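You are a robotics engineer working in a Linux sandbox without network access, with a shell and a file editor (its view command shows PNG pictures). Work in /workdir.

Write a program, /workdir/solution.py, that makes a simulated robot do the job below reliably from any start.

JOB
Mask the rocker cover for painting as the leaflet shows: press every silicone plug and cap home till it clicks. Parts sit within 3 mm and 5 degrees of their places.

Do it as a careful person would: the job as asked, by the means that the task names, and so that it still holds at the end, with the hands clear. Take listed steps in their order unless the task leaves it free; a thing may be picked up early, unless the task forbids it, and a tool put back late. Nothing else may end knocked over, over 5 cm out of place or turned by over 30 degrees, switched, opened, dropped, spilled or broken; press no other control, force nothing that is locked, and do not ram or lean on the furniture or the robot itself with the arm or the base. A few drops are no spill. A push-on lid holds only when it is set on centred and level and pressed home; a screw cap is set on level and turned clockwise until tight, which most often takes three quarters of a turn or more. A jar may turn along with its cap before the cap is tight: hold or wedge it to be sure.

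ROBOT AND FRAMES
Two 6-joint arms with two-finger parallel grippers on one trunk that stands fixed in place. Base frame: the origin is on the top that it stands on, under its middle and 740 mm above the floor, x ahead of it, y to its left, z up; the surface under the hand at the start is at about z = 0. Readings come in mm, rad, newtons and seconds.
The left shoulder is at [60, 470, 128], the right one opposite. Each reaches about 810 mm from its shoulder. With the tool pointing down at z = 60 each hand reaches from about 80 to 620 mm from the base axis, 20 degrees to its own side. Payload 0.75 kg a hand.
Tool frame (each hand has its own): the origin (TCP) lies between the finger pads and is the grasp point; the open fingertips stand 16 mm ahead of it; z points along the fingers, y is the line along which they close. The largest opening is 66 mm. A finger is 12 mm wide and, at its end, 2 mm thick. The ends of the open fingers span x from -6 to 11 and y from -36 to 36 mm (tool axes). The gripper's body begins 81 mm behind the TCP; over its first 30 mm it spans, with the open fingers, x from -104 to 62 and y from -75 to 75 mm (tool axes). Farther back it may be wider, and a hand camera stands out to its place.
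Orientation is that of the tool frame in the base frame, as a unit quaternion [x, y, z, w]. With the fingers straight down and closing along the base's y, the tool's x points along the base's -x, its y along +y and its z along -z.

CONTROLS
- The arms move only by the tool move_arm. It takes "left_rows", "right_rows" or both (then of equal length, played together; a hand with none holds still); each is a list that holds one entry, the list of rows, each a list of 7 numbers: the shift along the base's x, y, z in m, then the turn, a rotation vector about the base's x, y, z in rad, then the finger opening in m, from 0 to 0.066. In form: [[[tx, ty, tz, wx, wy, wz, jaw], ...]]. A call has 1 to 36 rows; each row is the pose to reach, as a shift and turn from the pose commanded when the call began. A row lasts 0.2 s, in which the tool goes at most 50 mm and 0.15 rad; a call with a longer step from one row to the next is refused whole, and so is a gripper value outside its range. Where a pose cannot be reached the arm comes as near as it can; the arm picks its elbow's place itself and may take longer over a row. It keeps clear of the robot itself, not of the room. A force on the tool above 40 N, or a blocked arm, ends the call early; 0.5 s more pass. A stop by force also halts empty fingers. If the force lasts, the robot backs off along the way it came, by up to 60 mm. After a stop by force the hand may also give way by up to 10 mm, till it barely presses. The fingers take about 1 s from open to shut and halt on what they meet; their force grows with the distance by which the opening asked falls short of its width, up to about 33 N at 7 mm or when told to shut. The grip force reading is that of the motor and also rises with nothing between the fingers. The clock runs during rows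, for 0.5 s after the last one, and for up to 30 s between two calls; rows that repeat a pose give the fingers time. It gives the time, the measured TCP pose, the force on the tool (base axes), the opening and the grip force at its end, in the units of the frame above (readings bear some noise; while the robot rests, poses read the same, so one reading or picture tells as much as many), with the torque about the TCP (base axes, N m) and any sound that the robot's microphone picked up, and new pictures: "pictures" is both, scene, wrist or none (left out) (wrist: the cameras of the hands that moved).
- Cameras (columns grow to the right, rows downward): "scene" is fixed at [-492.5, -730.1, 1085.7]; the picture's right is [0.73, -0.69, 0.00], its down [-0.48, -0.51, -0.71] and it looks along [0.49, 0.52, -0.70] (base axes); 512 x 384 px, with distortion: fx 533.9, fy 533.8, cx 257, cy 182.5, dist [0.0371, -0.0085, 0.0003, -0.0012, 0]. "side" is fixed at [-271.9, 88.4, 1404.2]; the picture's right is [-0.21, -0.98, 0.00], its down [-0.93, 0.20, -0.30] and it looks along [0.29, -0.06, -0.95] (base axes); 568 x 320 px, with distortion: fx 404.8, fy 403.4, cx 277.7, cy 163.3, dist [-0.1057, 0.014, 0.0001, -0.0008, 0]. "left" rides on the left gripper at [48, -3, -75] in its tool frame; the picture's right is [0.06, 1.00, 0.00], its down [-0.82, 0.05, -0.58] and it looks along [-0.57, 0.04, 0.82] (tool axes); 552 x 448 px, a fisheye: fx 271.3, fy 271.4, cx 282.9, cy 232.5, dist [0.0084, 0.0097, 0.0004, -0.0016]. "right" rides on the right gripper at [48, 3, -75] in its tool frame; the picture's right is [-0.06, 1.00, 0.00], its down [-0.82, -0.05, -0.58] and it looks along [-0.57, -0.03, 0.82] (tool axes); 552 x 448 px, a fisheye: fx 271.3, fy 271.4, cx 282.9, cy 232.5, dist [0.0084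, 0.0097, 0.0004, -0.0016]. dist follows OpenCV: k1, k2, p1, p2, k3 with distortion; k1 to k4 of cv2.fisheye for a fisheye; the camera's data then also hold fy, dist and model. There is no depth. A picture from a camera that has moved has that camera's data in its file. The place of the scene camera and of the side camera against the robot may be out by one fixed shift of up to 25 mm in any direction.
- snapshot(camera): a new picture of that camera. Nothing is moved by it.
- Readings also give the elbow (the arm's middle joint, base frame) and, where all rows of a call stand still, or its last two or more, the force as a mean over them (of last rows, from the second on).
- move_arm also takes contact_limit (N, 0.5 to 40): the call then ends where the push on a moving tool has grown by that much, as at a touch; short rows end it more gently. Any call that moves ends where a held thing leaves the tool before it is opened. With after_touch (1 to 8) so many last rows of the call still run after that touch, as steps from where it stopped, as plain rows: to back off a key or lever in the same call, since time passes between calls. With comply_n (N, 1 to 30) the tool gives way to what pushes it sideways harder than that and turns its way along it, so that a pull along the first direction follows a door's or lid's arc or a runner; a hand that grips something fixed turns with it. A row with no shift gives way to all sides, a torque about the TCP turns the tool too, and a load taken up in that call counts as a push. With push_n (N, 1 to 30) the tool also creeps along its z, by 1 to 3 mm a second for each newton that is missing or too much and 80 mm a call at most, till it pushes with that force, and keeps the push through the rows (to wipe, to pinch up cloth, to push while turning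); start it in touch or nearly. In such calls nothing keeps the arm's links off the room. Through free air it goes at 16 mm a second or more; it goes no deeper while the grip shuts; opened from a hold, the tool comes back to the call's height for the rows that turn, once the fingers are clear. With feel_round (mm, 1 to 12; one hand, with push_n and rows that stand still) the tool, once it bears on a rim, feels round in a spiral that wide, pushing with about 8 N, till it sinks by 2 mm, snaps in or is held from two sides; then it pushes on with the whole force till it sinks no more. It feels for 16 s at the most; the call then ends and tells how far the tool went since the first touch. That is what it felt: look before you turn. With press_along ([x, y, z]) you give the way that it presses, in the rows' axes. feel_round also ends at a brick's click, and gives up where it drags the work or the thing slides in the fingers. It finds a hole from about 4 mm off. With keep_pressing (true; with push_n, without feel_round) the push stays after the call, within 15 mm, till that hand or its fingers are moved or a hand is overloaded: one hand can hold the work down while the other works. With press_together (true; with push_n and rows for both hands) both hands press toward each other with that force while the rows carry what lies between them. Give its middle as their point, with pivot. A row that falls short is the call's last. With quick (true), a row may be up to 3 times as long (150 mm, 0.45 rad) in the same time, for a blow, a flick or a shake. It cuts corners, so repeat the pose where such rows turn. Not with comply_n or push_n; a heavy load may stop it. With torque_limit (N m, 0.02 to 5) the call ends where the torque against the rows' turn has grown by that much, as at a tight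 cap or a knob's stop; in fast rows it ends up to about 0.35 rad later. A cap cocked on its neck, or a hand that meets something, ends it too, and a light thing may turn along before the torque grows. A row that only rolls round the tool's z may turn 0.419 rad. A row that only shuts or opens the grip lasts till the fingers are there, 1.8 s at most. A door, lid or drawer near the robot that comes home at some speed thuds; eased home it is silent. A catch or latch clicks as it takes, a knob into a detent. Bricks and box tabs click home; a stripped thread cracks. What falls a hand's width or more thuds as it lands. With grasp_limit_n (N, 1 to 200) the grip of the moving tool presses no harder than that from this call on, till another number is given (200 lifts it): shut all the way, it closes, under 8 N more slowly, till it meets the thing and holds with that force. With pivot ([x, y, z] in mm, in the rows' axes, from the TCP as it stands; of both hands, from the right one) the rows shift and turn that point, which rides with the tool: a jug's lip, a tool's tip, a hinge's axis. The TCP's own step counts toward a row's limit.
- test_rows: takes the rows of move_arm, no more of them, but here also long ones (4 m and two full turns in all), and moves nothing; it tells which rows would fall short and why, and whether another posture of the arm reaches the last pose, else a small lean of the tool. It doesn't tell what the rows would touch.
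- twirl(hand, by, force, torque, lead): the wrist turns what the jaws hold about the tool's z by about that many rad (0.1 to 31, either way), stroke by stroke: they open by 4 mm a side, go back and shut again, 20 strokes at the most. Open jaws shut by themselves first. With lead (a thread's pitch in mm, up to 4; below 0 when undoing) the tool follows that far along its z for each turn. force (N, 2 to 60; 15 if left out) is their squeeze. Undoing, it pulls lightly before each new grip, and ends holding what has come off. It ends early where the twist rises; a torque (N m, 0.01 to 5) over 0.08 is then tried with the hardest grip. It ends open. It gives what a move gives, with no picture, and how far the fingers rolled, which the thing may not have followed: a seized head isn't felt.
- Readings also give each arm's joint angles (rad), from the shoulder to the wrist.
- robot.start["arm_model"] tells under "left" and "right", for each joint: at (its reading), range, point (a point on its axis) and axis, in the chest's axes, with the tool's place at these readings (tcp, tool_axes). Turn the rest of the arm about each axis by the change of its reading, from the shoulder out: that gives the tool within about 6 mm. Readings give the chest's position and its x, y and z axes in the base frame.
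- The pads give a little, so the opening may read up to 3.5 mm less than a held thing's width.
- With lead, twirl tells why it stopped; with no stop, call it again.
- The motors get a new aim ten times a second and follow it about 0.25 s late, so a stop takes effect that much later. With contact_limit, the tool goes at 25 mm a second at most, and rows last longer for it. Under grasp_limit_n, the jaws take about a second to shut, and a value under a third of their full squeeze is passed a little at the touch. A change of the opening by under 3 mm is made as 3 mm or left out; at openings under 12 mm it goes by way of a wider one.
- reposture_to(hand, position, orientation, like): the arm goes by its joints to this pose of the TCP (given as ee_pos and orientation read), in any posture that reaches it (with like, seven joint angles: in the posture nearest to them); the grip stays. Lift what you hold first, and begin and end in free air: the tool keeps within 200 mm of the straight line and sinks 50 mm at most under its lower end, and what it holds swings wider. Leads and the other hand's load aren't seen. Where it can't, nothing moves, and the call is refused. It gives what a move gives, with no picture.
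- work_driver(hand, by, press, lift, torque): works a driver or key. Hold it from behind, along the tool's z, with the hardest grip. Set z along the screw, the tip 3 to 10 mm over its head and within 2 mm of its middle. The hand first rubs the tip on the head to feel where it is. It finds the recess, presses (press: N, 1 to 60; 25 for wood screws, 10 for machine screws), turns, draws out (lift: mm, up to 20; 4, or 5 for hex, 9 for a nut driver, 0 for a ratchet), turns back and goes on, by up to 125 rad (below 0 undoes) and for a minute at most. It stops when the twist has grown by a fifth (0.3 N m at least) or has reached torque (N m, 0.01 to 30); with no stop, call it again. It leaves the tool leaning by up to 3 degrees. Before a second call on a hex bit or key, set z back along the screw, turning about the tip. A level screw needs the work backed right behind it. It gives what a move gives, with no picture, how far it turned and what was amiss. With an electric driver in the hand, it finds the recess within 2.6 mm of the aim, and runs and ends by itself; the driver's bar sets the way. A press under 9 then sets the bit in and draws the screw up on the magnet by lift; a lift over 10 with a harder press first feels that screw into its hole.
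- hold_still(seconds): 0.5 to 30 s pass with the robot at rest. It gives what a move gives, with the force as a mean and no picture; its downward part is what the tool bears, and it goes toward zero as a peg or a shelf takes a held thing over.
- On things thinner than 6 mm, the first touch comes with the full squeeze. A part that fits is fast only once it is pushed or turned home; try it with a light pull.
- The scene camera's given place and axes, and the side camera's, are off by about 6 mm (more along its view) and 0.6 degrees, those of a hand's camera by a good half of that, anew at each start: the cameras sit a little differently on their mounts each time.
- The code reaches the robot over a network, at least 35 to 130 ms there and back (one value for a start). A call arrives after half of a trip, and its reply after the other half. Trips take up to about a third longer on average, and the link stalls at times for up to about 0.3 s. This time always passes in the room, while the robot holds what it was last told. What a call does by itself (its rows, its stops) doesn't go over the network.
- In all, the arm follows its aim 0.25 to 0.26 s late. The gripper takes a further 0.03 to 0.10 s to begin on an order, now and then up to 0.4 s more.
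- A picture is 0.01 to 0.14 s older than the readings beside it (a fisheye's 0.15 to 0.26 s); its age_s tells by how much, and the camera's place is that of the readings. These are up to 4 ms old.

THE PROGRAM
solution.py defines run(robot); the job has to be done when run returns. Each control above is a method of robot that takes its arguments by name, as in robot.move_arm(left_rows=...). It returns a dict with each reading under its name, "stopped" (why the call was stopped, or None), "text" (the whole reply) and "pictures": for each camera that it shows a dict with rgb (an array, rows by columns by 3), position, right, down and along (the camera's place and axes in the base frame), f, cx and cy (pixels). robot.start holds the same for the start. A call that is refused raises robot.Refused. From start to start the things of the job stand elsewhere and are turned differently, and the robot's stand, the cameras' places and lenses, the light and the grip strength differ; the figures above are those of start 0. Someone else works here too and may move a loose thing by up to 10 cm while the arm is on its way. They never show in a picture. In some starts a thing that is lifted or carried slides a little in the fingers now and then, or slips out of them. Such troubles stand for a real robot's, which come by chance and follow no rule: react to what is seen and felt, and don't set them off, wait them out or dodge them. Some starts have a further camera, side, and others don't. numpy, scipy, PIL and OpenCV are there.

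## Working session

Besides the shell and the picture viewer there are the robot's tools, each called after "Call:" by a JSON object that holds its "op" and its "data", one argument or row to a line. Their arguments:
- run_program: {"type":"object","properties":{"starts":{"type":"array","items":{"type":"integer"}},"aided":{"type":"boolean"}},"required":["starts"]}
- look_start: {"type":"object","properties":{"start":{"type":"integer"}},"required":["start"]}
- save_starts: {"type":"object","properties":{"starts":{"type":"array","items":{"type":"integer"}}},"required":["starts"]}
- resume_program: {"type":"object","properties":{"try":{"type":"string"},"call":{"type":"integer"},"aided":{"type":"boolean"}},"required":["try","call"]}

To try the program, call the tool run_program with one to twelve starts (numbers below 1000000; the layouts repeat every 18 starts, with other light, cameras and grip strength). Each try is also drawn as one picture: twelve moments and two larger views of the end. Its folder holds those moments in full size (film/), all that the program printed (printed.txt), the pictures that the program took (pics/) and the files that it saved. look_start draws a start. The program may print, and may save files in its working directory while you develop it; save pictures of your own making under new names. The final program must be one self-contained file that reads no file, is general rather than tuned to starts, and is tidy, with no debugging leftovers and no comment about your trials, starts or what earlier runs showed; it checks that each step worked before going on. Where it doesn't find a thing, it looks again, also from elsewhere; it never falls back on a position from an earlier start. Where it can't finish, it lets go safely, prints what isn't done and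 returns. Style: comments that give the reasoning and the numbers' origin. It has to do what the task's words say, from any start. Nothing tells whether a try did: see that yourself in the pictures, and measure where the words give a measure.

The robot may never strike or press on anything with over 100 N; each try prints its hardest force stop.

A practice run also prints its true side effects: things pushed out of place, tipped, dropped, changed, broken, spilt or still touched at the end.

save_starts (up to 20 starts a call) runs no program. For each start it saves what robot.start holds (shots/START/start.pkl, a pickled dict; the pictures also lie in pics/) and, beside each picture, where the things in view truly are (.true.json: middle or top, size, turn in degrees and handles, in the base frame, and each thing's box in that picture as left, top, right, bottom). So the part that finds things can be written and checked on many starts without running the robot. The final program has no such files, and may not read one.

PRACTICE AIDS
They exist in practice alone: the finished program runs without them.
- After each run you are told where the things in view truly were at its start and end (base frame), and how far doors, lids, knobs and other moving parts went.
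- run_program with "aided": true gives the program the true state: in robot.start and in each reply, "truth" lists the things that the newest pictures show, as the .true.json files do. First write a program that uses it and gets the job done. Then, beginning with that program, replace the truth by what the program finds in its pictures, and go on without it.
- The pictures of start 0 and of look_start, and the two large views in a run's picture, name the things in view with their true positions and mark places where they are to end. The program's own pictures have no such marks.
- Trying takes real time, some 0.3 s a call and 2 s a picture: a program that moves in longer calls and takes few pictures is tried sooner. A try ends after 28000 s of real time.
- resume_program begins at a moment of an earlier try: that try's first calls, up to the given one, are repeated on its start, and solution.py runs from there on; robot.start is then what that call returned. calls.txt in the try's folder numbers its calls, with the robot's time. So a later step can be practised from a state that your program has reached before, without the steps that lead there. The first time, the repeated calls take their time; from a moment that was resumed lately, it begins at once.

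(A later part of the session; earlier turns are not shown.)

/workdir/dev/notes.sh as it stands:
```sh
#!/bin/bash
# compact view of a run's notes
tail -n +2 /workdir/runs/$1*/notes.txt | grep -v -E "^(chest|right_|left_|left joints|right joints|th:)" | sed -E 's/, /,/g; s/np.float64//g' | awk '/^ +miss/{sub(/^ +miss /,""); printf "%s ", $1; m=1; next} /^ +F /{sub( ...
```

```bash
cd /workdir; dev/notes.sh 027 180 | sed -E 's/\[\([0-9,()]*\)\] //'
```

```text
  end ora v28 sup 0.85 sign -1 facing 0.93 dark 0.18 uneven 0.47
  end ora v29 sup 0.88 sign 1 facing 0.83 dark 0.57 uneven 0.06
  costs [[4.3,4.3],[4.6,4.6]]
PICK ora t148 v30 cost 4.3 [-60.9,-299.4,21.2] az0.00 -> (48,-85) r r lean 10 sup 0.88 d [-0.3,-0.3,1.5] str 0
  boards 0/0 9/15 0/0
[0.6,0.5,0.6] [0.6,0.5,0.6] [-0.5,-0.4,0.8] [1.2,-1.4,-1.0] [-0.6,-0.4,-0.7] 
    jaw 22.0 35.0
    lay right 0.1 0.49 [  88.38 -364.95    9.17] [ 0.81 -0.58  0.  ]
  boards 0/0 19/33 -1/14
  costs [[4.6,4.6],[0.4,0.4]]
PICK ora t202 v34 cost 0.4 [90.7,-362.3,9.2] az0.00 -> (48,-130) r - lean -40 sup 0.91 d [-0.3,-0.0,-1.3] str 0
  boards 0/0 9/23 1/3
[2.8,-0.4,-1.2] [1.1,1.1,2.1] [-0.8,0.3,-1.7] [-0.5,-0.1,-2.1] [0.4,-0.3,0.5] 
    jaw 14.4 27.2
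    over right 0.0 2.31 [50.07 16.  ] 1.99
  held v35 sup [0.39 0.52] tip [2.1,1.9,58.7] tilt [-0.6,0.3] chg [-1.4,-0.2,-0.8] [-0.2,-0.1]
[0.5,1.1,0.8] [-0.7,-1.1,-1.0] [0.9,1.5,1.7] [0.2,1.4,1.0] 
  held v37 sup [0.61 0.61] tip [1.1,-0.6,24.3] tilt [-1.8,-0.1] chg [0.4,0.1,0.6] [-0.9,-0.1]
[0.7,-1.5,-1.6] [0.3,-0.3,-1.2] 
  held v39 sup [0.59 0.57] tip [-0.4,0.2,24.1] tilt [-1.2,0.1] chg [-0.1,-0.1,-0.5] [-1.0,-0.3]
F -1 [-0.1,-0.5,11.5] [1.2,-1.2,-2.1] 17.5   | F 0 [0.0,0.2,1.5] [0.7,2.0,5.1] 17.1   | F 7 [-0.5,0.4,-0.6] [-1.8,-6.7,12.8] 17.1  SNAP | 
    CLICK orange stub cap [  48 -130]
  costs [[4.6]]
PICK ora t268 v41 cost 4.6 [99.1,-232.4,6.6] az0.00 -> (48,-85) r r lean -5 sup 0.83 d [-0.9,-0.3,1.6] str 0
  boards 0/0 6/15 2/3
[2.6,3.3,1.2] [2.9,-0.1,-0.3] [-0.0,0.7,0.4] [-1.9,-2.0,-0.8] [-1.1,0.6,1.0] [-0.5,0.6,0.5] 
    jaw 22.0 35.0
    lay right 0.08 0.47 [  27.45 -400.03    9.17] [ 0.88 -0.47  0.  ]
  boards -18/37 12/34 7/25
  costs [[0.4]]
PICK ora t328 v45 cost 0.4 [27.2,-401.9,9.2] az0.00 -> (48,-85) r - lean -40 sup 0.92 d [-0.5,-1.1,-0.9] str 0
  boards 0/0 8/24 0/0
[-0.1,0.0,-1.1] [0.5,0.3,0.4] 
    jaw 14.4 27.2
    over right 0.0 2.48 [51.04 24.  ] 1.89
  held v46 sup [0.33 0.53] tip [5.0,-0.4,67.6] tilt [-0.5,-0.1] chg [-1.9,0.4,-0.3] [-0.3,-0.7]
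[4.7,0.2,2.9] [1.3,2.6,3.1] [-0.6,0.5,-0.3] [-0.6,-0.7,-0.9] 
  held v48 sup [0.37 0.55] tip [2.2,-0.4,23.4] tilt [-0.8,-0.3] chg [1.5,0.0,-0.1] [-0.5,-0.2]
[-0.2,-0.5,-1.1] 
  held v50 sup [0.42 0.37] tip [0.2,0.1,24.1] tilt [-1.8,-0.6] chg [-0.0,-0.4,-0.5] [-1.1,-0.2]
F -1 [1.1,1.7,11.9] [0.2,-0.7,-1.0] 17.9   | F 0 [0.4,-0.3,0.8] [-2.2,-8.1,1.9] 17.1   | F 7 [0.0,0.4,-0.7] [-1.9,-5.9,11.7] 17.1  SNAP | 
    CLICK orange stub cap [ 48 -85]
  end gre v52 sup 0.83 sign -1 facing 0.77 dark 0.02 uneven 1.03
  end gre v53 sup 0.53 sign -1 facing 0.74 dark 0.05 uneven 1.17
  end gre v54 sup 0.70 sign 1 facing 0.70 dark 0.10 uneven 0.50
  end gre v55 sup 0.88 sign 1 facing 0.78 dark 0.34 uneven 0.07
  costs [[1.6,1.5,1.0,0.7],[4.0,3.8,3.3,3.1],[5.3,5.2,4.3,4.2],[1.7,1.6,0.9,0.8]]
PICK gre t410 v56 cost 0.9 [121.5,-312.6,4.8] az0.13 -> (48,45) r - lean -35 sup 0.90 d [-0.6,1.2,0.0] str 0
  boards 0/0 7/14 0/4
[-0.1,-0.1,-1.4] [0.4,0.4,0.8] 
    jaw 10.3 20.8
    over right 0.01 2.33 [48.32 32.  ] 1.33
  held v57 sup [0.43 0.55] tip [1.0,-1.0,48.4] tilt [2.0,3.1] chg [-1.2,-2.1,0.5] [0.2,0.2]
[-0.3,3.0,0.2] [0.3,0.8,-2.3] [-0.4,0.2,3.1] [1.2,-0.8,0.5] 
  held v59 sup [0.69 0.55] tip [0.9,1.8,21.2] tilt [-0.2,0.2] chg [0.7,0.9,-0.2] [0.1,0.4]
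[-0.2,-0.7,-2.2] [1.7,-0.8,-0.5] [0.5,-0.2,-0.5] 
  held v61 sup [0.59 0.61] tip [-0.8,-0.1,19.7] tilt [0.1,0.4] chg [-0.2,-0.3,-1.3] [0.1,0.1]
F -1 [0.3,-0.5,8.0] [-2.3,-4.6,-1.2] 11.8   | F 0 [0.6,-0.6,1.6] [-6.0,-17.5,5.7] 11.0   | F 7 [-0.1,-0.3,0.4] [-5.6,-8.8,15.0] 11.0  SNAP | 
    CLICK green stud cap [48 45]
  costs [[1.7,1.5,0.7],[4.0,3.8,3.1],[5.3,5.2,4.2]]
PICK gre t478 v63 cost 1.7 [56.5,-248.0,19.1] az-0.12 -> (50,122) r - lean -45 sup 0.87 d [-0.9,1.4,0.5] str 0
  boards 0/0 13/25 5/7
[2.1,2.6,1.3] [1.1,-0.2,-0.3] [-0.3,0.1,-0.6] [-0.7,-0.3,0.1] 
    jaw 10.6 20.8
    over right 1.05 2.63 [49.36 48.  ] 0.99
  held v64 sup [0.54 0.63] tip [3.1,1.3,45.9] tilt [0.2,1.2] chg [0.6,0.8,-0.7] [-0.4,-0.4]
[2.8,2.2,0.6] [0.3,-1.1,-3.1] [-1.6,1.0,1.3] [0.9,-0.2,2.0] 
  held v66 sup [0.62 0.64] tip [0.7,-1.1,19.3] tilt [-1.0,1.5] chg [1.2,-0.1,0.1] [-1.2,0.1]
[0.4,-0.7,0.6] [0.4,-0.5,1.1] [-0.8,0.1,1.1] [0.9,1.3,3.0] 
  held v68 sup [0.63 0.67] tip [0.9,1.5,21.8] tilt [-1.0,-0.4] chg [0.2,0.1,0.2] [-0.8,-0.1]
[-1.2,-2.1,-2.6] [-0.1,0.9,3.1] [-0.6,1.1,-3.1] [0.7,1.1,2.5] 
  held v70 sup [0.71 0.77] tip [0.0,1.0,23.9] tilt [-1.9,-0.7] chg [0.0,0.1,-0.2] [-0.7,-0.2]
F -1 [-0.8,0.0,5.2] [0.2,1.0,-0.9] 11.8   | F 0 [0.0,-0.2,3.3] [-3.1,-6.7,1.7] 11.0   | F 7 [-0.3,0.0,1.0] [-2.9,-8.2,11.5] 11.0   | F 13 [0.1,-0.8,0.3] [5.5,15.1,19.6] 11.0  SNAP 
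    CLICK green stud cap [ 50 122]
  costs [[3.8,3.1],[5.2,4.2]]
PICK gre t557 v72 cost 3.8 [14.9,-333.9,5.9] az0.00 -> (4,134) r - lean -40 sup 0.87 d [-0.5,-0.3,0.6] str 0
  boards 0/0 12/22 0/0
[0.6,0.3,1.9] [1.2,0.6,-0.6] [1.1,0.6,-0.9] [-1.1,-0.1,0.7] 
    jaw 10.6 16.8
    over right 0.68 2.59 [49.32 80.  ] 1.08
  held v73 sup [0.41 0.34] tip [-1.2,0.9,51.6] tilt [0.5,0.6] chg [-0.3,0.9,-1.0] [-0.4,-0.4]
[0.7,1.5,-3.5] [-0.1,1.1,0.5] [-1.5,-0.4,-2.6] [0.6,1.2,2.3] 
  held v75 sup [0.53 0.7 ] tip [0.5,0.6,25.9] tilt [1.6,0.2] chg [0.4,-1.2,0.1] [1.2,-0.2]
[-2.0,0.3,4.6] [1.6,-0.9,1.5] [0.8,-0.1,2.7] [0.1,-0.5,0.9] 
  held v77 sup [0.62 0.67] tip [0.2,0.8,20.0] tilt [0.6,0.1] chg [0.2,0.3,0.4] [0.6,-0.0]
F -1 [-0.7,-1.7,9.6] [-5.4,-10.0,-2.4] 11.8   | F 0 [-0.1,0.1,1.1] [0.6,2.7,-0.8] 11.0   | F 7 [0.6,-0.8,-0.0] [6.6,14.6,6.4] 11.0  SNAP | 
    CLICK green stud cap [  4 134]
  costs [[4.2]]
PICK gre t628 v79 cost 4.2 [-48.2,-191.8,5.9] az-0.00 -> (48,-35) r r lean 0 sup 0.90 d [0.1,-0.6,-0.4] str 0
  boards 0/0 8/13 0/0
[0.6,1.1,-0.0] [0.0,1.0,-0.0] [-0.0,0.3,-0.0] [-0.1,-0.0,-0.5] 
    jaw 10.6 16.8
    lay right 0.02 0.75 [  50.36 -426.26    5.95] [-0.56 -0.83  0.  ]
  boards -7/19 16/27 -3/7
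  costs [[0.7]]
PICK gre t684 v83 cost 0.7 [50.8,-425.7,5.9] az0.00 -> (48,-35) r - lean -40 sup 0.90 d [-0.4,-0.7,-0.2] str 0
  boards 0/0 10/28 0/0
[-1.1,1.6,1.5] [-0.1,0.1,0.9] [0.1,0.8,-0.7] 
    jaw 10.6 20.8
    over right 0.05 2.62 [ 48.07 120.  ] 1.27
  held v84 sup [0.46 0.5 ] tip [6.1,-5.4,55.9] tilt [1.1,1.7] chg [1.8,-1.0,-1.5] [-0.1,-0.2]
[1.7,-2.7,-1.4] [1.1,-1.1,-0.7] [0.4,0.5,0.9] [-0.9,0.1,0.7] 
  held v86 sup [0.41 0.59] tip [1.5,-0.7,27.8] tilt [-1.0,-0.1] chg [1.1,-0.1,0.3] [-0.5,-0.2]
[0.7,2.3,2.3] [-0.9,0.9,-1.1] [-0.7,0.3,-1.6] [-1.0,-0.3,-2.5] 
  held v88 sup [0.59 0.69] tip [-3.2,1.6,19.9] tilt [-0.9,0.0] chg [-0.6,0.0,0.2] [-0.3,0.1]
[1.8,-0.0,-0.4] [-0.0,0.6,-1.0] 
  held v90 sup [0.62 0.63] tip [0.4,-1.0,21.1] tilt [-1.1,0.3] chg [0.3,-0.5,-0.4] [-0.2,0.2]
[-2.3,-0.3,0.0] [-2.2,0.2,-0.1] [-0.1,0.6,-0.3] [-0.0,-0.5,-1.3] 
  held v92 sup [0.65 0.67] tip [-0.7,0.9,21.7] tilt [-0.8,0.2] chg [-0.7,0.4,-0.0] [0.0,0.2]
[0.8,-0.1,1.8] [1.0,-0.6,0.7] [0.2,0.4,1.9] [-1.0,-1.0,-2.4] 
  held v94 sup [0.58 0.65] tip [-0.5,0.5,20.7] tilt [-0.8,0.5] chg [0.1,-0.2,-0.3] [-0.1,0.3]
F -1 [-0.9,-0.6,9.0] [2.3,2.6,-0.3] 11.8   | F 0 [0.4,0.1,1.7] [-0.2,-0.6,7.8] 11.0   | F 7 [0.5,-0.8,-0.2] [3.1,1.1,19.4] 11.0  SNAP | 
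    CLICK green stud cap [ 48 -35]
```

```bash
cd /workdir; wc -l src/*.py dev/xl.py dev/e15.py; cat dev/mk.sh; cat dev/e15.py; cat dev/xl.py; cat dev/notes.sh
```

```text
   132 src/a_base.py
   148 src/b_kin.py
   202 src/c_view.py
   158 src/d_cover.py
   148 src/e_arm.py
   134 src/f_world.py
   108 src/g_things.py
   210 src/h_parts.py
    38 src/i_look.py
   141 src/j_grip.py
   252 src/k_job.py
   331 src/l_job.py
    41 dev/xl.py
    10 dev/e15.py
  2053 total
#!/bin/bash
cd /workdir; cat src/[a-y]_*.py dev/xl.py dev/$1.py > solution.py
def run(robot):
    W=Job(Spy(robot)); t0=time.time(); import sys; out=sys.stdout; sys.stdout=open('notes.txt','w',buffering=1); err=''
    try:
        W.start(); print([(p.kind.name[:3],round(p.support,2)) for p in W.loose])
        for kind in KINDS[FIRST:]: W.fill(kind)
        for A in W.arms: W.park(A)
    except Exception as e: err=repr(e); traceback.print_exc(file=sys.stdout); print(W.arms[0].reply['text'][-300:],W.arms[1].reply['text'][-300:])
    finally: xdump(robot,W)
    sys.stdout=out; print(len(W.filled),round(time.time()-t0),err)
FIRST=0
import pickle,time,os,traceback
np.set_printoptions(precision=2,suppress=True,linewidth=190)
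LOG=[]; EV=[]; D=np.pi/180; QUIET=False
def LOG_VIEW(v): v.truth=v.arm.reply.get('truth'); v.t=v.arm.reply['t']; v.index=len(LOG); v.R0,v.p0=v.R,v.p; LOG.append(v)
def fm(a): return np.round(np.asarray(a,float),1).tolist()
def LOG_NOTE(*a): print('   ',*[x if isinstance(x,str) else np.round(x,2) for x in a])
def LOG_FIND(*a): pass
def LOG_COSTS(c): print('  costs',fm(c))
def LOG_END(cap,view,sign,d,u): EV.append(('end',view.index,cap.kind.name,cap.centre,cap.axis,sign,d,u)); print('  end',cap.kind.name[:3],'v%d sup %.2f sign %d facing %.2f dark %.2f uneven %.2f'%(view.index,cap.support,sign,abs(cap.axis@unit(view.p-cap.centre)),d,u))
def LOG_PICK(plan,view,seen,st):
    P=plan.part; EV.append(('pick',view.index,P.kind.name,seen.centre,seen.axis))
    print('PICK',P.kind.name[:3],'t%.0f v%d cost %.1f'%(view.t,view.index,plan.cost),fm(P.centre),'az%.2f'%P.axis[2],'->',plan.place,plan.arm.side[0],plan.taker.side[0] if plan.taker else '-','lean %.0f'%(np.arcsin(-plan.R[2,0])/D),'sup %.2f'%seen.support,'d',fm(seen.centre-P.centre),'str %.0f'%st)
def LOG_MISS(arm,R,p,point=PAD): print('      miss',fm(arm.miss(R,p,point)),'%.1f'%(np.linalg.norm(turn_between(R,arm.pose()[0]))/D))
def LOG_HELD(W,arm,hold,views,fit,home):
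    R,p=arm.pose(); g=hold.moved(R,p); EV.append(('held',[v.index for v in views],hold.kind.name,g.centre,g.axis,fit.centre,fit.axis,home,None,[(k.name,xy) for k,xy in W.filled]))
    print('  held v%d'%views[0].index,[getattr(v,'cover_fit',None) for v in views],'sup',np.round(fit.supports,2),'tip',fm(fit.at(0)-home),'tilt',fm(fit.axis[:2]/D),'chg',fm(fit.at(0)-g.at(0)),fm((fit.axis-g.axis)[:2]/D))
def LOG_PRESS(arm,f,R,p,point): print('      F',f,fm(-arm.miss(R,p,point)),fm(arm.reply[arm.side+'_ft_force']),'%.1f'%arm.jaw,arm.reply['stopped'] or '','SNAP' if 'snap' in arm.reply['text'] else '')
def LOG_BOARDS(W,views):
    o=[]
    for b in W.boards+[W.leaflet]:
        sc,n=b.match(views,b.p[None],np.array([b.yaw]),2.0); o.append('%.0f/%d'%(sc[0],n[0]))
    print('  boards',' '.join(o))
def LOG_PRESSED(W,arm,hold,home,clicked):
    if not clicked: W.measure(arm,hold,home)
def LOG_SEATED(W,views,seen,seated,clicked):
    EV.append(('seated',[v.index for v in views],seen.kind.name,seen.centre,seen.axis))
    print('  SEATED' if clicked else '  NOCLICK','v%d'%views[0].index,[getattr(v,'cover_fit',None) for v in views],np.round(seen.supports,2),fm(seen.centre-seated.centre),fm(seen.axis[:2]/D),'cover',fm(views[1].p-views[1].p0))
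def xdump(robot,W):
    keep=lambda v:{k:x for k,x in v.__dict__.items() if k not in('arm','smooth','warmth','colours','contours')}|{'side':v.arm.side}
    pickle.dump(dict(start=robot.start,log=[keep(v) for v in LOG],ev=EV,moves=MOVES,cal={A.side:A.calibration.__dict__|{'linkage':None} for A in W.arms}),open('log.pkl','wb'))
MOVES=[]
class Spy:
    def __init__(s,r): s.r=r; s.start=r.start; s.Refused=r.Refused; s.snapshot=r.snapshot
    def test_rows(s,**k):
        o=s.r.test_rows(**k)
        if 'every row is in reach' not in o['text']: print('TEST',o['text'][:400])
        return o
    def move_arm(s,**k):
        o=s.r.move_arm(**k); MOVES.append((k,{a:b for a,b in o.items() if a not in('pictures','truth')}))
        if o['stopped'] or 'out of reach' in o['text'] or ('heard' in o['text'] and 'snap' not in o['text']): print('  !!',o['stopped'],[l for l in o['text'].split('\n') if 'heard' in l or 'reach' in l])
        return o
#!/bin/bash
# compact view of a run's notes
tail -n +2 /workdir/runs/$1*/notes.txt | grep -v -E "^(chest|right_|left_|left joints|right joints|th:)" | sed -E 's/, /,/g; s/np.float64//g' | awk '/^ +miss/{sub(/^ +miss /,""); printf "%s ", $1; m=1; next} /^ +F /{sub(/^ +/,""); printf "%s | ", $0; m=1; next} {if(m) print ""; m=0; print}' | cut -c1-${2:-260}
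```

```bash
cd /workdir; cat src/l_job.py
```

```text
@dataclass
class Plan:
    """How an arm is to take a part that is meant for a place.  If `taker` is set, the part
    cannot be seated from that hold and is first laid down so that this arm can take it."""
    cost: float
    arm: Arm
    part: Part
    place: tuple
    taker: Arm
    R: np.ndarray
    p: np.ndarray
    jaw: float


class Job(Workshop):
    def __init__(self, robot):
        super().__init__(robot)
        self.plan = None           # the plan that is being followed
        self.hold = None           # its part, in the tool's frame, while that is in the fingers
        self.upset = False         # whether a step has broken off

    def open_places(self, kind):
        return [xy for xy in kind.places if (kind, xy) not in self.filled]

    def home_of(self, kind, xy):
        """Where the tip of a seated part is."""
        return self.cover.R @ np.r_[xy, kind.z_home] + self.cover.p

    def at_hand(self, kind):
        """The loose parts of a kind, without those that have defeated every try."""
        return [part for part in self.loose if part.kind is kind and part.failures < 6]

    # -- finding parts again ------------------------------------------------
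    def look_round(self, around, radius, count):
        arm = self.nearest_arm(around)
        self.park(self.other(arm))
        cells = np.r_[around[:2], 15.0] + np.concatenate([circle((0, 0, 0), r * radius, 10) for r in (0.15, 0.5, 0.85)])
        cells[:, 2] += np.minimum(Terrain(self.cover.solids()).height(cells), DECK[2])
        views = self.survey(arm, cells, count, 130 + 0.4 * radius, 200 + 0.4 * radius)
        LOG_BOARDS(self, views)
        self.take_stock(views, around, radius)

    def search(self, kind):
        """Looks for a part of this kind: where one went missing, and then all over the bench."""
        spots = [(x, y, 0) for x in (-70, 110) for y in (-390, -210, 0, 210, 390)] + [(260, -330, 0), (260, 330, 0)]
        last = self.missed_at.get(kind, self.boards[kind.cap].p)
        for spot in [last, *sorted(np.array(spots, float), key=lambda spot: np.linalg.norm(spot - last))]:
            LOG_NOTE("search", spot)
            try:
                self.look_round(spot, 140, 5)
            except Trouble:
                self.rise(self.nearest_arm(spot))
            if self.at_hand(kind):
                return
        raise Defeat(f"no {kind.name} is to be found")

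    def look_into(self, cap):
        """Tells a cap's open end from its closed one, by a close look at either."""
        arm = self.nearest_arm(cap.centre)
        self.park(self.other(arm))
        terrain, screens = self.terrain(arm), self.terrain(arm, [part for part in self.loose if part is not cap])
        th, eyes, shown = viewpoints(arm, terrain, cap.centre[None], 105, 170, self.random)
        facing = unit(eyes - cap.centre) @ cap.axis
        free = np.where(facing > 0, *(in_sight(screens, eyes, cap.at(h)[None])[:, 0] for h in (cap.kind.length, 0)))
        merit = 3 * np.abs(facing) * free * shown[:, 0] * 120 / np.linalg.norm(eyes - cap.centre, axis=1)
        view = self.look(arm, th, merit, terrain)
        seen = fit_part(cap, [view], 5.0, (2.0, 0.1))
        is_open = end_in_view(seen, view) if seen.support > 0.5 else None
        if is_open is None:
            self.give_over(arm, cap, arm.th)
        else:
            cap.end_seen = True
            if is_open == (cap.axis @ (view.p - cap.centre) > 0):
                cap.axis = -cap.axis

    def give_over(self, arm, part, th):
        """A part was not as expected: has another look, and will try another posture."""
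        LOG_NOTE("give over")
        part.failures += 1
        arm.setbacks.append(th)
        self.rise(arm)
        self.look_round(part.centre, 120, 4)

    # -- taking a part ------------------------------------------------------
    def plans(self, arm, part, tables):
        """For each place, this arm's best way to get the part there."""
        room = self.room(arm, without=part)
        cost, R, p, jaw, slant = grasps(arm, part, room)
        # Laying it down and taking it again costs as much as three tight spots.
        detour = 3 + 2 * part.relaid + 3 * resting_leans(part.kind, part.axis @ R).min(1)
        for xy, table in tables.items():
            onward = {taker: table[taker].min() + HANDOVER * (taker is not arm) for taker in self.arms}
            taker = min(onward, key=onward.get)
            direct, indirect = cost_at(slant, table[arm]), detour + onward[taker]
            total = cost + np.minimum(direct, indirect) + part.failures
            for k in np.argsort(total)[:8]:
                if total[k] < 50 and way_up(arm, room.cluttered, R[k], p[k]) is not None:
                    yield Plan(total[k], arm, part, xy, None if direct[k] < indirect[k] else taker, R[k], p[k], jaw[k])
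                    break

    def choose(self, kind):
        """Shares the places out among the parts, so that the hard places get the handy
        parts, and begins with the easiest pair, which makes room for the others.
        A part that has been left on the cover comes first."""
        parts, places = self.at_hand(kind), self.open_places(kind)
        rooms = {arm: self.room(arm) for arm in self.arms}
        tables = {xy: {arm: seating_costs(arm, kind, self.home_of(kind, xy), rooms[arm]) for arm in self.arms} for xy in places}
        costs, best = np.full((len(parts), len(places)), 99.0), {}
        for (i, part), arm in itertools.product(enumerate(parts), self.arms):
            if np.linalg.norm(part.centre - arm.calibration.shoulder()) < REACH:
                for plan in self.plans(arm, part, tables):
                    pair = i, places.index(plan.place)
                    if plan.cost < costs[pair]:
                        costs[pair], best[pair] = plan.cost, plan
        LOG_COSTS(costs)
        pairs = ([pair for pair in best if parts[pair[0]].centre[2] > DECK[2]]
                 or [pair for pair in zip(*linear_sum_assignment(costs)) if pair in best])
        return best[min(pairs, key=lambda pair: costs[pair])] if pairs else None

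    def pick(self, plan):
        arm, part = plan.arm, plan.part
        self.park(self.other(arm))
        terrain = self.terrain(arm)
        way = way_up(arm, terrain, plan.R, plan.p)
        if way is None:
            return self.give_over(arm, part, arm.calibration.angles(plan.R, plan.p))
        arm.jaw_aim = JAW_OPEN
        self.travel(arm, way[-1], terrain, picture=True)
        # This view counts as exact: the part is wanted where this arm, errors and all, finds it.
        view = self.view(arm)
        view.covariance = np.zeros((6, 6))
        seen = fit_part(part, [view], 5.0, (1.5, 0.07))
        others = [other for other in [*self.loose, *self.filled.values()] if other is not part]
        intruding = strangers(view, others + [seen], part.centre, 60)
        LOG_PICK(plan, view, seen, intruding)
        LOG_BOARDS(self, [view])
        if seen.support < 0.45 or np.linalg.norm(seen.centre - part.centre) > 5 or intruding > 60 * (1 + part.failures):
            return self.give_over(arm, part, way[0])
        swing = about(2, np.cross(part.axis, seen.axis)[2])
        R, p = swing @ plan.R, seen.centre + swing @ (plan.p - part.centre)
        arm.jaw_aim = plan.jaw
        arm.move(arm.line(R, p + 10 * (len(way) - 1) * UP))
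        if not (arm.can_reach(arm.line(R, p)) and arm.reach(R, p + (part.kind.r_top + 10) * UP)
                and arm.reach(R, p, tolerance=1.2, step=4.0)):
            return self.give_over(arm, part, way[0])
        arm.grip(0, GENTLE_GRIP if part.kind.cap else FULL_GRIP)
        hold = hold_of(seen, *arm.pose())
        hold.centre[1] = 0                 # the fingers have centred it
        LOG_NOTE("jaw", arm.jaw, plan.jaw)
        if not 0.55 * (plan.jaw - 9) < arm.jaw < plan.jaw - 2:
            arm.grip(plan.jaw)
            return self.give_over(arm, part, way[0])
        self.loose.remove(part)
        self.plan, self.hold = plan, hold
        self.rise(arm)

    def lay_down(self):
        """Lays the held part on a bare spot, turned so that it can be taken and seated from there."""
        arm, taker, hold, kind = self.plan.arm, self.plan.taker, self.hold, self.hold.kind
        self.park(self.other(arm))
        room, takers_room = self.room(arm), self.room(taker)
        table = seating_costs(taker, kind, self.home_of(kind, self.plan.place), takers_room)
        cost, R, p = layings(arm, taker, hold, room, self.random)
        options = []
        for k in np.argsort(cost)[:30 if taker is arm else 90]:
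            way = way_up(arm, room.cluttered, R[k], p[k]) if np.isfinite(cost[k]) else None
            if way is not None:
                laid = at_rest(hold.moved(R[k], p[k]), room.firm, 0.4, 12)
                again, *_, slant = grasps(taker, laid, takers_room)
                onward = (again + np.minimum(cost_at(slant, table), 5 + table.min())).min()
                options.append((cost[k] + min(onward, 20), k, way, laid))
        if not options:
            self.plan.taker = arm
            raise Trouble(f"there is no room to lay the {kind.name} down")
        total, k, way, laid = min(options, key=lambda option: option[0])
        LOG_NOTE("lay", taker.side, cost[k], total, laid.centre, laid.axis)
        self.travel(arm, way[-1], room.cluttered)
        for height in (30, 8, 0):
            arm.move(arm.line(R[k], p[k] + height * UP), step=8)
        self.let_go(replace(laid, relaid=laid.relaid + 1))

    def let_go(self, part):
        """Opens the fingers, leaving the part about there, and sees how it has come to rest."""
        arm = self.plan.arm
        arm.grip(arm.jaw + LET_GO + 2)
        self.hold = None
        self.loose.append(part)
        self.rise(arm)
        self.look_round(part.centre, 50, 3)

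    # -- seating it ---------------------------------------------------------
    def stand_over(self, arm, hold, home):
        """Brings the held part over its place, and the other hand's camera to watch it there."""
        watcher, kind = self.other(arm), hold.kind
        room = self.room(arm)
        screens = Terrain(self.fixed_solids() + [part.outline() for part in self.filled.values()])
        cost, R, p = seatings(arm, hold, home, room)
        mouth = home + (kind.z_mouth - kind.z_home + 3) * UP
        options = []
        for k in np.argsort(cost)[[0, 1, 2, 4, 7, 11, 16]]:
            way = way_up(arm, room.cluttered, R[k], p[k]) if cost[k] < min(cost.min() + 1.5, 7) else None
            if way is not None:
                terrain = self.terrain(watcher, postures=[way[0], way[-1]])
                over = p[k] + mouth - home
                th, merit = watch_postures(watcher, terrain, screens, R[k], over, mouth,
                                           over + R[k] @ arm.calibration.mount[1], self.random)
                options.append((cost[k] - np.max(merit - 0.1 * strain(watcher, th), initial=-9), k, way, terrain, th, merit))
        if not options:
            return False
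        total, k, way, terrain, th, merit = min(options, key=lambda option: option[0])
        LOG_NOTE("over", arm.side, cost[k], merit.max(initial=0), np.degrees([np.arctan2(-hold.axis[0], -hold.axis[2]), HEADINGS[k]]), way[0][2])
        self.park(watcher)
        self.travel(arm, way[-1], room.cluttered, picture=True)
        self.go_to_best(watcher, th, merit, terrain)
        return True

    def measure(self, arm, hold):
        """The held part as both hands' cameras see it, with their poses taken from the cover itself.
        Put into the tool's frame by the joint readings, it takes up whatever error these still have."""
        R, p = arm.pose()
        views = [self.view(arm), self.view(self.other(arm))]
        views[1].hide_hand(R, p, arm.jaw)
        tracked = [track_cover(view, self.cover, self.filled, least=0.35) is not None for view in views]
        # The fingers hide too much of it to tell its tilt well, so that is held to what it
        # was, unless another fits much better: then the part has slipped.
        best = fit_part(hold.moved(R, p), views, 6.0, (4.0, 0.02))
        for slip in (0, 0.35, -0.35, 0.7, -0.7) if best.support < 0.55 else ():
            guess = hold.moved(about(1, slip), PAD - about(1, slip) @ PAD).moved(R, p)
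            fit = fit_part(guess, views, 8.0, (8.0, 0.15))
            best = fit if fit.support > best.support + 0.12 else best
        LOG_HELD(self, arm, hold, views, best, self.home_of(hold.kind, self.plan.place))
        if not any(tracked) or best.support < 0.3:
            self.cover.found = False
            self.other(arm).setbacks.append(self.other(arm).th)
            raise Trouble(f"the {hold.kind.name} and its place are not to be seen together")
        return hold_of(best, R, p)

    def start_in(self, arm, home):
        """Lines the held part up and lowers it some way into its bore or over its pin.
        These take it from 2 mm off; a try that stops on the rim is made again."""
        depth = self.hold.kind.z_mouth - self.hold.kind.z_home
        for attempt in range(12):
            hold = self.hold = self.measure(arm, self.hold)
            (R, p), tip = arm.pose(), hold.at(0)
            off, tilt = R @ tip + p - home, np.cross(R @ hold.axis, UP)
            if np.linalg.norm(tilt) > 0.15:        # it has slipped: the hand must stand otherwise
                return False
            if np.linalg.norm(off[:2]) < 0.8 + 0.07 * attempt and off[2] < depth + 7 and np.linalg.norm(tilt) < 0.05:
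                way = arm.line(R, home - R @ tip + (depth - 10) * UP)
                arm.move(way, step=2.5)
                LOG_PRESS(arm, -1, R, home - R @ tip, tip)
                if -arm.miss(R, home - R @ tip, tip)[2] < depth - 4:
                    return True
                arm.play([arm.th], way[-1])
                arm.move(arm.line(R, arm.pose()[1] + 5 * UP))
            else:
                R = turn(tilt) @ R if np.linalg.norm(tilt) > 0.025 else R
                gap = 3.5 if np.linalg.norm(off[:2]) < 6 else 12
                arm.reach(R, home - R @ tip + (depth + gap) * UP, tip, tolerance=0.6)
        arm.setbacks.append(arm.th)
        return False

    def seat(self):
        arm, kind, xy = self.plan.arm, self.hold.kind, self.plan.place
        home = self.home_of(kind, xy)
        self.hold.tries += 1
        if self.hold.tries % 4 == 0 or not self.stand_over(arm, self.hold, home):
            self.plan.taker = arm
            return
        if not self.start_in(arm, home):
            return self.rise(arm)
        R, tip = arm.pose()[0], self.hold.at(0)
        arm.clicked = False
        if kind.cap:                       # once the pin fills it, a cap can be gripped hard
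            arm.move(arm.line(R, home - R @ tip + UP), step=2.5)
            arm.grip(0)
        arm.press(R, home - R @ tip, tip)
        LOG_NOTE("CLICK" if arm.clicked else "NOCLICK", kind.name, xy)
        if not arm.clicked:
            arm.setbacks.append(arm.th)
            return self.let_go(self.hold.moved(*arm.pose()))
        self.filled[kind, xy] = Part(kind, home + kind.length / 2 * UP, UP)
        self.hold = None
        arm.grip(2 * kind.r_top + LET_GO)
        self.rise(arm)
        self.park(self.other(arm))

    # -- the whole of it ----------------------------------------------------
    def recover(self):
        """Gets the hands clear after a step has broken off, and notes a part that has fallen."""
        if self.hold is not None and not self.plan.arm.holding():
            fallen, self.hold = self.hold.moved(*self.plan.arm.pose()), None
            self.missed_at[fallen.kind] = fallen.centre
            self.to_check.append(fallen.centre)
            LOG_NOTE("FALLEN", fallen.centre)
        for arm in self.arms:
            self.rise(arm)
        if not self.cover.found:
            self.find_cover_again(self.other(self.plan.arm))

    def step(self, kind):
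        if self.upset or (self.hold is not None and not self.plan.arm.holding()):
            self.recover()
            self.upset = False
        elif self.hold is not None:
            self.lay_down() if self.plan.taker else self.seat()
        elif self.to_check:
            self.look_round(self.to_check.pop(), 130, 5)
        elif not self.at_hand(kind):
            self.search(kind)
        elif kind.cap and not all(cap.end_seen for cap in self.at_hand(kind)):
            self.look_into(next(cap for cap in self.at_hand(kind) if not cap.end_seen))
        elif plan := self.choose(kind):
            self.pick(plan)
        else:
            for part in self.at_hand(kind):
                part.failures += 2
                self.to_check.append(part.centre)

    def fill(self, kind):
        for _ in range(15 * len(kind.places) + 15):
            if not self.open_places(kind):
                return
            try:
                self.step(kind)
            except Trouble as trouble:
                print(f"Trying again: {trouble}.")
                self.upset = True
        raise Defeat(f"a {kind.name} would not go home")
```

```bash
cd /workdir; cat src/k_job.py
```

```text
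# ---------------------------------------------------------------------------
# The job
# ---------------------------------------------------------------------------
class Trouble(Exception):
    """A step did not go as planned; the caller may try another way."""


class Defeat(Exception):
    """The job cannot be finished."""


class Workshop:
    """The robot together with what it knows of the bench.  The world frame is the
    one that the cover had when it was first seen."""

    def __init__(self, robot):
        self.robot = robot
        self.arms = [Arm(robot, side) for side in ("left", "right")]
        self.random = np.random.default_rng(1)
        self.cover, self.boards, self.leaflet = make_cover(), make_boards(), make_leaflet()
        self.corner = None
        self.loose = []            # parts that lie about
        self.filled = {}           # the part on each place that has one
        self.views = []            # the pictures of the first look round
        self.surveyed = False
        self.missed_at = {}        # for each kind, where a part of it was last seen and then not
        self.to_check = []         # spots at which things may have changed

    def other(self, arm):
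        return self.arms[arm is self.arms[0]]

    def nearest_arm(self, point):
        return min(self.arms, key=lambda arm: np.linalg.norm(arm.calibration.shoulder() - point))

    # -- the map ------------------------------------------------------------
    def fixed_solids(self):
        solids = self.cover.solids() + self.corner.solids()
        for board in self.boards:
            solids += board.solids() if board.found else []
        if self.leaflet.found:
            solids += self.leaflet.solids()
        else:                      # it may stand anywhere behind the cover
            solids += [step + [FLANGE[0], 0, 0] for step in leaflet_steps(0, 340)]
        shoulders = [arm.calibration.shoulder() * [1, 1, 0] for arm in self.arms]
        for foot in shoulders:     # plate, waist and shoulder
            solids += [circle(foot + z * UP, r) for r, z in ((103, 22), (76, 80), (60, 175))]
        mast = np.mean([foot - arm.linkage.shoulder * [1, 1, 0] for foot, arm in zip(shoulders, self.arms)], 0)
        return solids + [circle(mast + 90 * UP, 50), circle(mast + [-10, 0, 900], 32)]

    def terrain(self, arm, parts=None, postures=None):
        """The map for one arm's moves, with these loose parts and the other arm in these postures."""
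        other = self.other(arm)
        solids = self.fixed_solids()
        for th in [other.th] if postures is None else postures:
            solids += arm_solids(other, th)
        if not self.surveyed:      # a part upright on a board is 44 mm high
            solids.append(corners((-300, -500, 0), (300, 500, 46)))
        parts = [*(self.loose if parts is None else parts), *self.filled.values()]
        return Terrain(solids + [part.outline() for part in parts])

    def room(self, arm, without=None):
        """The maps for planning, with the other arm out of the way."""
        parked = [self.other(arm).linkage.angles(*self.home(self.other(arm)))]
        clutter = [part for part in self.loose if part is not without]
        return Room(self.terrain(arm, [], parked), self.terrain(arm, clutter, parked))

    # -- moving and looking -------------------------------------------------
    def travel(self, arm, goal, terrain=None, **options):
        path = route(arm, terrain or self.terrain(arm), arm.th, goal)
        if path is None:
            raise Trouble(f"no clear way for the {arm.side} arm")
        arm.move(path, **options)

    def rise(self, arm):
        """Straight up, till the arm is free to travel."""
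        terrain = self.terrain(arm)
        for _ in range(3):
            if terrain.travel_gap(arm, arm.th) > -4:
                return
            R, p = arm.pose()
            way = way_up(arm, terrain, R, p)
            if way is None:
                return arm.move(arm.line(R, p + np.clip(130 - p[2], 0, 80) * UP), step=12)
            arm.move(way, step=12)

    def home(self, arm):
        """High, before its own shoulder: there the arm is clear of everything."""
        return hand_axes(0.0, 0.0), np.array([280, 0.9 * arm.linkage.shoulder[1], 280])

    def park(self, arm):
        goal = arm.linkage.angles(*self.home(arm))
        if np.abs(goal - arm.th).max() > 0.1:
            self.travel(arm, goal, hold=0)

    def view(self, arm):
        """The arm's picture from where it now rests."""
        picture = arm.reply["pictures"].pop(arm.side, None) or self.robot.snapshot(camera=arm.side)["pictures"][arm.side]
        view = View(picture, arm.th, arm.jaw, arm.gains)
        view.arm = arm
        view.hide_fingers(arm.calibration.mount)
        view.R, view.p = arm.calibration.camera(arm.th)
        LOG_VIEW(view)
        return view

    def go_to_best(self, arm, candidates, merit, terrain):
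        """Goes to the best of these postures that can be reached, and takes a picture."""
        arm.jaw_aim = JAW_OPEN
        merit = merit - 0.05 * np.abs(candidates - arm.th).max(1) - 0.1 * strain(arm, candidates)
        for k in np.argsort(-merit)[:6]:
            path = route(arm, terrain, arm.th, candidates[k])
            if path is not None:
                return arm.move(path, picture=True)
        raise Trouble(f"the {arm.side} camera cannot get a view")

    def look(self, arm, candidates, merit, terrain):
        self.go_to_best(arm, candidates, merit, terrain)
        return self.view(arm)

    # -- getting started ----------------------------------------------------
    def raise_arms(self):
        start = self.robot.start
        for arm in self.arms[::-1]:
            picture = start["pictures"][arm.side]
            R, p = arm.linkage.pose(arm.th)
            stated = Rotation.from_matrix(np.stack([picture[k] for k in ("right", "down", "along")], 1)).as_matrix()
            views = [View(picture, arm.th, arm.jaw)]
            R_home, p_home = self.home(arm)
            t = np.linspace(0, 1, 8)[1:, None]
            arm.move(arm.linkage.angles(turn(t * turn_between(R_home, R)) @ R, p + t * (p_home - p)), picture=True)
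            views.append(View(arm.reply["pictures"][arm.side], arm.th, arm.jaw))
            arm.calibration.mount = fit_mount(views, R.T @ stated, R.T @ (picture["position"] - p))
            arm.home_view = self.view(arm)
            arm.gains = arm.home_view.gains = white_balance(arm.home_view)
            self.views.append(arm.home_view)

    def find_cover(self):
        """Looks down from high up, short of where the leaflet could be, till the cover shows."""
        arm = self.arms[0]
        for x, y, heading in ((245, 100, -0.7), (230, 60, -0.3), (265, 130, -1.2), (250, 20, 0.0),
                              (250, 200, -1.0), (260, 120, 0.0), (220, 150, -1.6), (270, 60, -0.9)):
            arm.move([arm.linkage.angles(hand_axes(heading, 0.0), np.array([x, y, 210.0]))], picture=True)
            view = self.view(arm)
            covariance = track_cover(view, self.cover, self.filled) if search_cover(view) else None
            if covariance is not None:
                arm.calibration.add(view.th, view.R, view.p, covariance)
                self.other(arm).calibration.stand_with(arm.calibration)
                self.views.append(view)
                self.cover.found = True
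                # Till it has been seen, the side wall is taken to touch the left arm's foot.
                self.corner = make_corner((400, arm.calibration.shoulder()[1] + 110))
                arm.wall_y = self.corner.p[1]
                return
        raise Trouble("the rocker cover is not to be seen")

    def learn_from(self, view):
        calibration = view.arm.calibration
        if len(calibration.sightings) < 3:
            search_cover(view)
        covariance = track_cover(view, self.cover, self.filled)
        if covariance is not None:
            calibration.add(view.th, view.R, view.p, covariance)
        self.views.append(view)

    def calibrate(self, arm):
        """Looks at the cover in postures as unlike one another as can be."""
        terrain = self.terrain(arm)
        marks = np.array([(*xy, kind.z_mouth + 1) for kind, xy in PLACES])
        tried = [arm.th]
        while len(arm.calibration.sightings) < 6:
            if len(tried) > 14:
                raise Trouble(f"the {arm.side} camera does not make out the cover")
            th, eyes, shown = viewpoints(arm, terrain, marks, 170, 240, self.random)
            steep = unit(eyes - marks.mean(0))[:, 2]
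            unlike = np.linalg.norm((th[:, None] - tried) * [1, 1.5, 1.5, 1, 1, 0.5], axis=-1).min(1)
            # The first views, with the arm's errors still unknown, must show all bores from above.
            boldness = 0.1 if len(arm.calibration.sightings) < 2 else 0.7
            merit = 1.5 * np.minimum(shown.mean(1), 0.9 - 0.4 * boldness) + np.minimum(steep, 1 - 0.3 * boldness)
            self.learn_from(self.look(arm, th, merit + boldness * np.minimum(unlike, 1), terrain))
            tried.append(arm.th)

    def survey(self, arm, targets, count, nearest=190, farthest=270, known=()):
        """Takes pictures, each from where it adds most to what is known of the targets."""
        terrain = self.terrain(arm)
        screens = Terrain(self.fixed_solids())

        def worth(eyes, shown):
            return sight_information(eyes, targets, shown * in_sight(screens, eyes, targets) * steep_enough(eyes, targets))

        views = list(known)
        for _ in range(count):
            so_far = 0.03 * np.eye(3) + sum(worth(view.p, view.shows(targets)) for view in views)
            th, eyes, shown = viewpoints(arm, terrain, targets, nearest, farthest, self.random)
            views.append(self.look(arm, th, np.linalg.slogdet(so_far + worth(eyes, shown))[1].mean(1), terrain))
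        return views[len(known):]

    def locate(self, thing, views, span, swing):
        """Finds a big thing in those views that show most of where it last was."""
        outline = placed(thing.edges[:, :3], thing.R, thing.p)
        views = sorted(views, key=lambda v: -v.shows(outline).sum() / np.sqrt(np.linalg.norm(v.p - thing.p)))
        return thing.locate(views[:8], span, swing)

    def find_cover_again(self, arm):
        """Looks for the cover within the 10 cm by which it may have been moved."""
        R, p = self.cover.R, self.cover.p
        outline = placed(self.cover.edges[:, :3] * [1.4, 1.2, 1], R, p) + 50 * UP
        self.cover.locate(self.survey(arm, outline, 3, 220, 300), (110, 110), 0.5)
        self.cover.found = True
        swing = self.cover.R @ R.T
        self.filled = {place: part.moved(swing, self.cover.p - swing @ p) for place, part in self.filled.items()}
        LOG_NOTE("cover", self.cover.p, self.cover.yaw, self.cover.quality)

    def take_stock(self, views, around, radius):
        """Brings the list of loose parts up to date within `radius` mm of a point."""
        for part in list(self.loose):
            showing = [view for view in views if view.shows(part.outline()).mean() > 0.6]
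            if np.linalg.norm((part.centre - around)[:2]) < radius and len(showing) >= 2:
                self.loose.remove(part)
                fit = fit_part(part, showing, 3.0)
                if fit.support > 0.55:
                    self.loose.append(fit)
                else:
                    self.missed_at[part.kind] = part.centre
        # The leaflet shows parts in their colours, so it is walled off.
        ground = Terrain(self.fixed_solids() + [solid + 500 * UP for solid in self.leaflet.solids()])
        for kind in KINDS:
            if any((kind, xy) not in self.filled for xy in kind.places):
                self.loose += find_parts(kind, views, ground, around, radius, [*self.loose, *self.filled.values()])
        self.loose = [at_rest(part, ground) for part in self.loose]

    def start(self):
        """Calibrates both arms on the cover, and maps the bench on both sides of it."""
        self.raise_arms()
        self.find_cover()
        sides = []
        for arm, side in zip(self.arms, (1, -1)):
            self.calibrate(arm)
            cells = np.array([(x, side * y, 15.0) for x in range(-130, 171, 30) for y in range(180, 441, 30)])
            sides.append((self.survey(arm, cells, 7), cells.mean(0)))
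            for view in sides[-1][0]:
                self.learn_from(view)
            self.park(arm)
        for view in self.views:
            view.R, view.p = view.arm.calibration.camera(view.th)
            view.covariance = CALIBRATED
        for board in self.boards:
            self.locate(board, self.views, (40, 40), 0.3)
        self.locate(self.leaflet, self.views, (70, 150), 0.3)
        self.corner.locate([self.arms[0].home_view], (90, 120), 0)
        self.arms[0].wall_y = self.corner.p[1]
        for views, middle in sides:
            self.take_stock(views, middle, 300)
        self.surveyed = True
```

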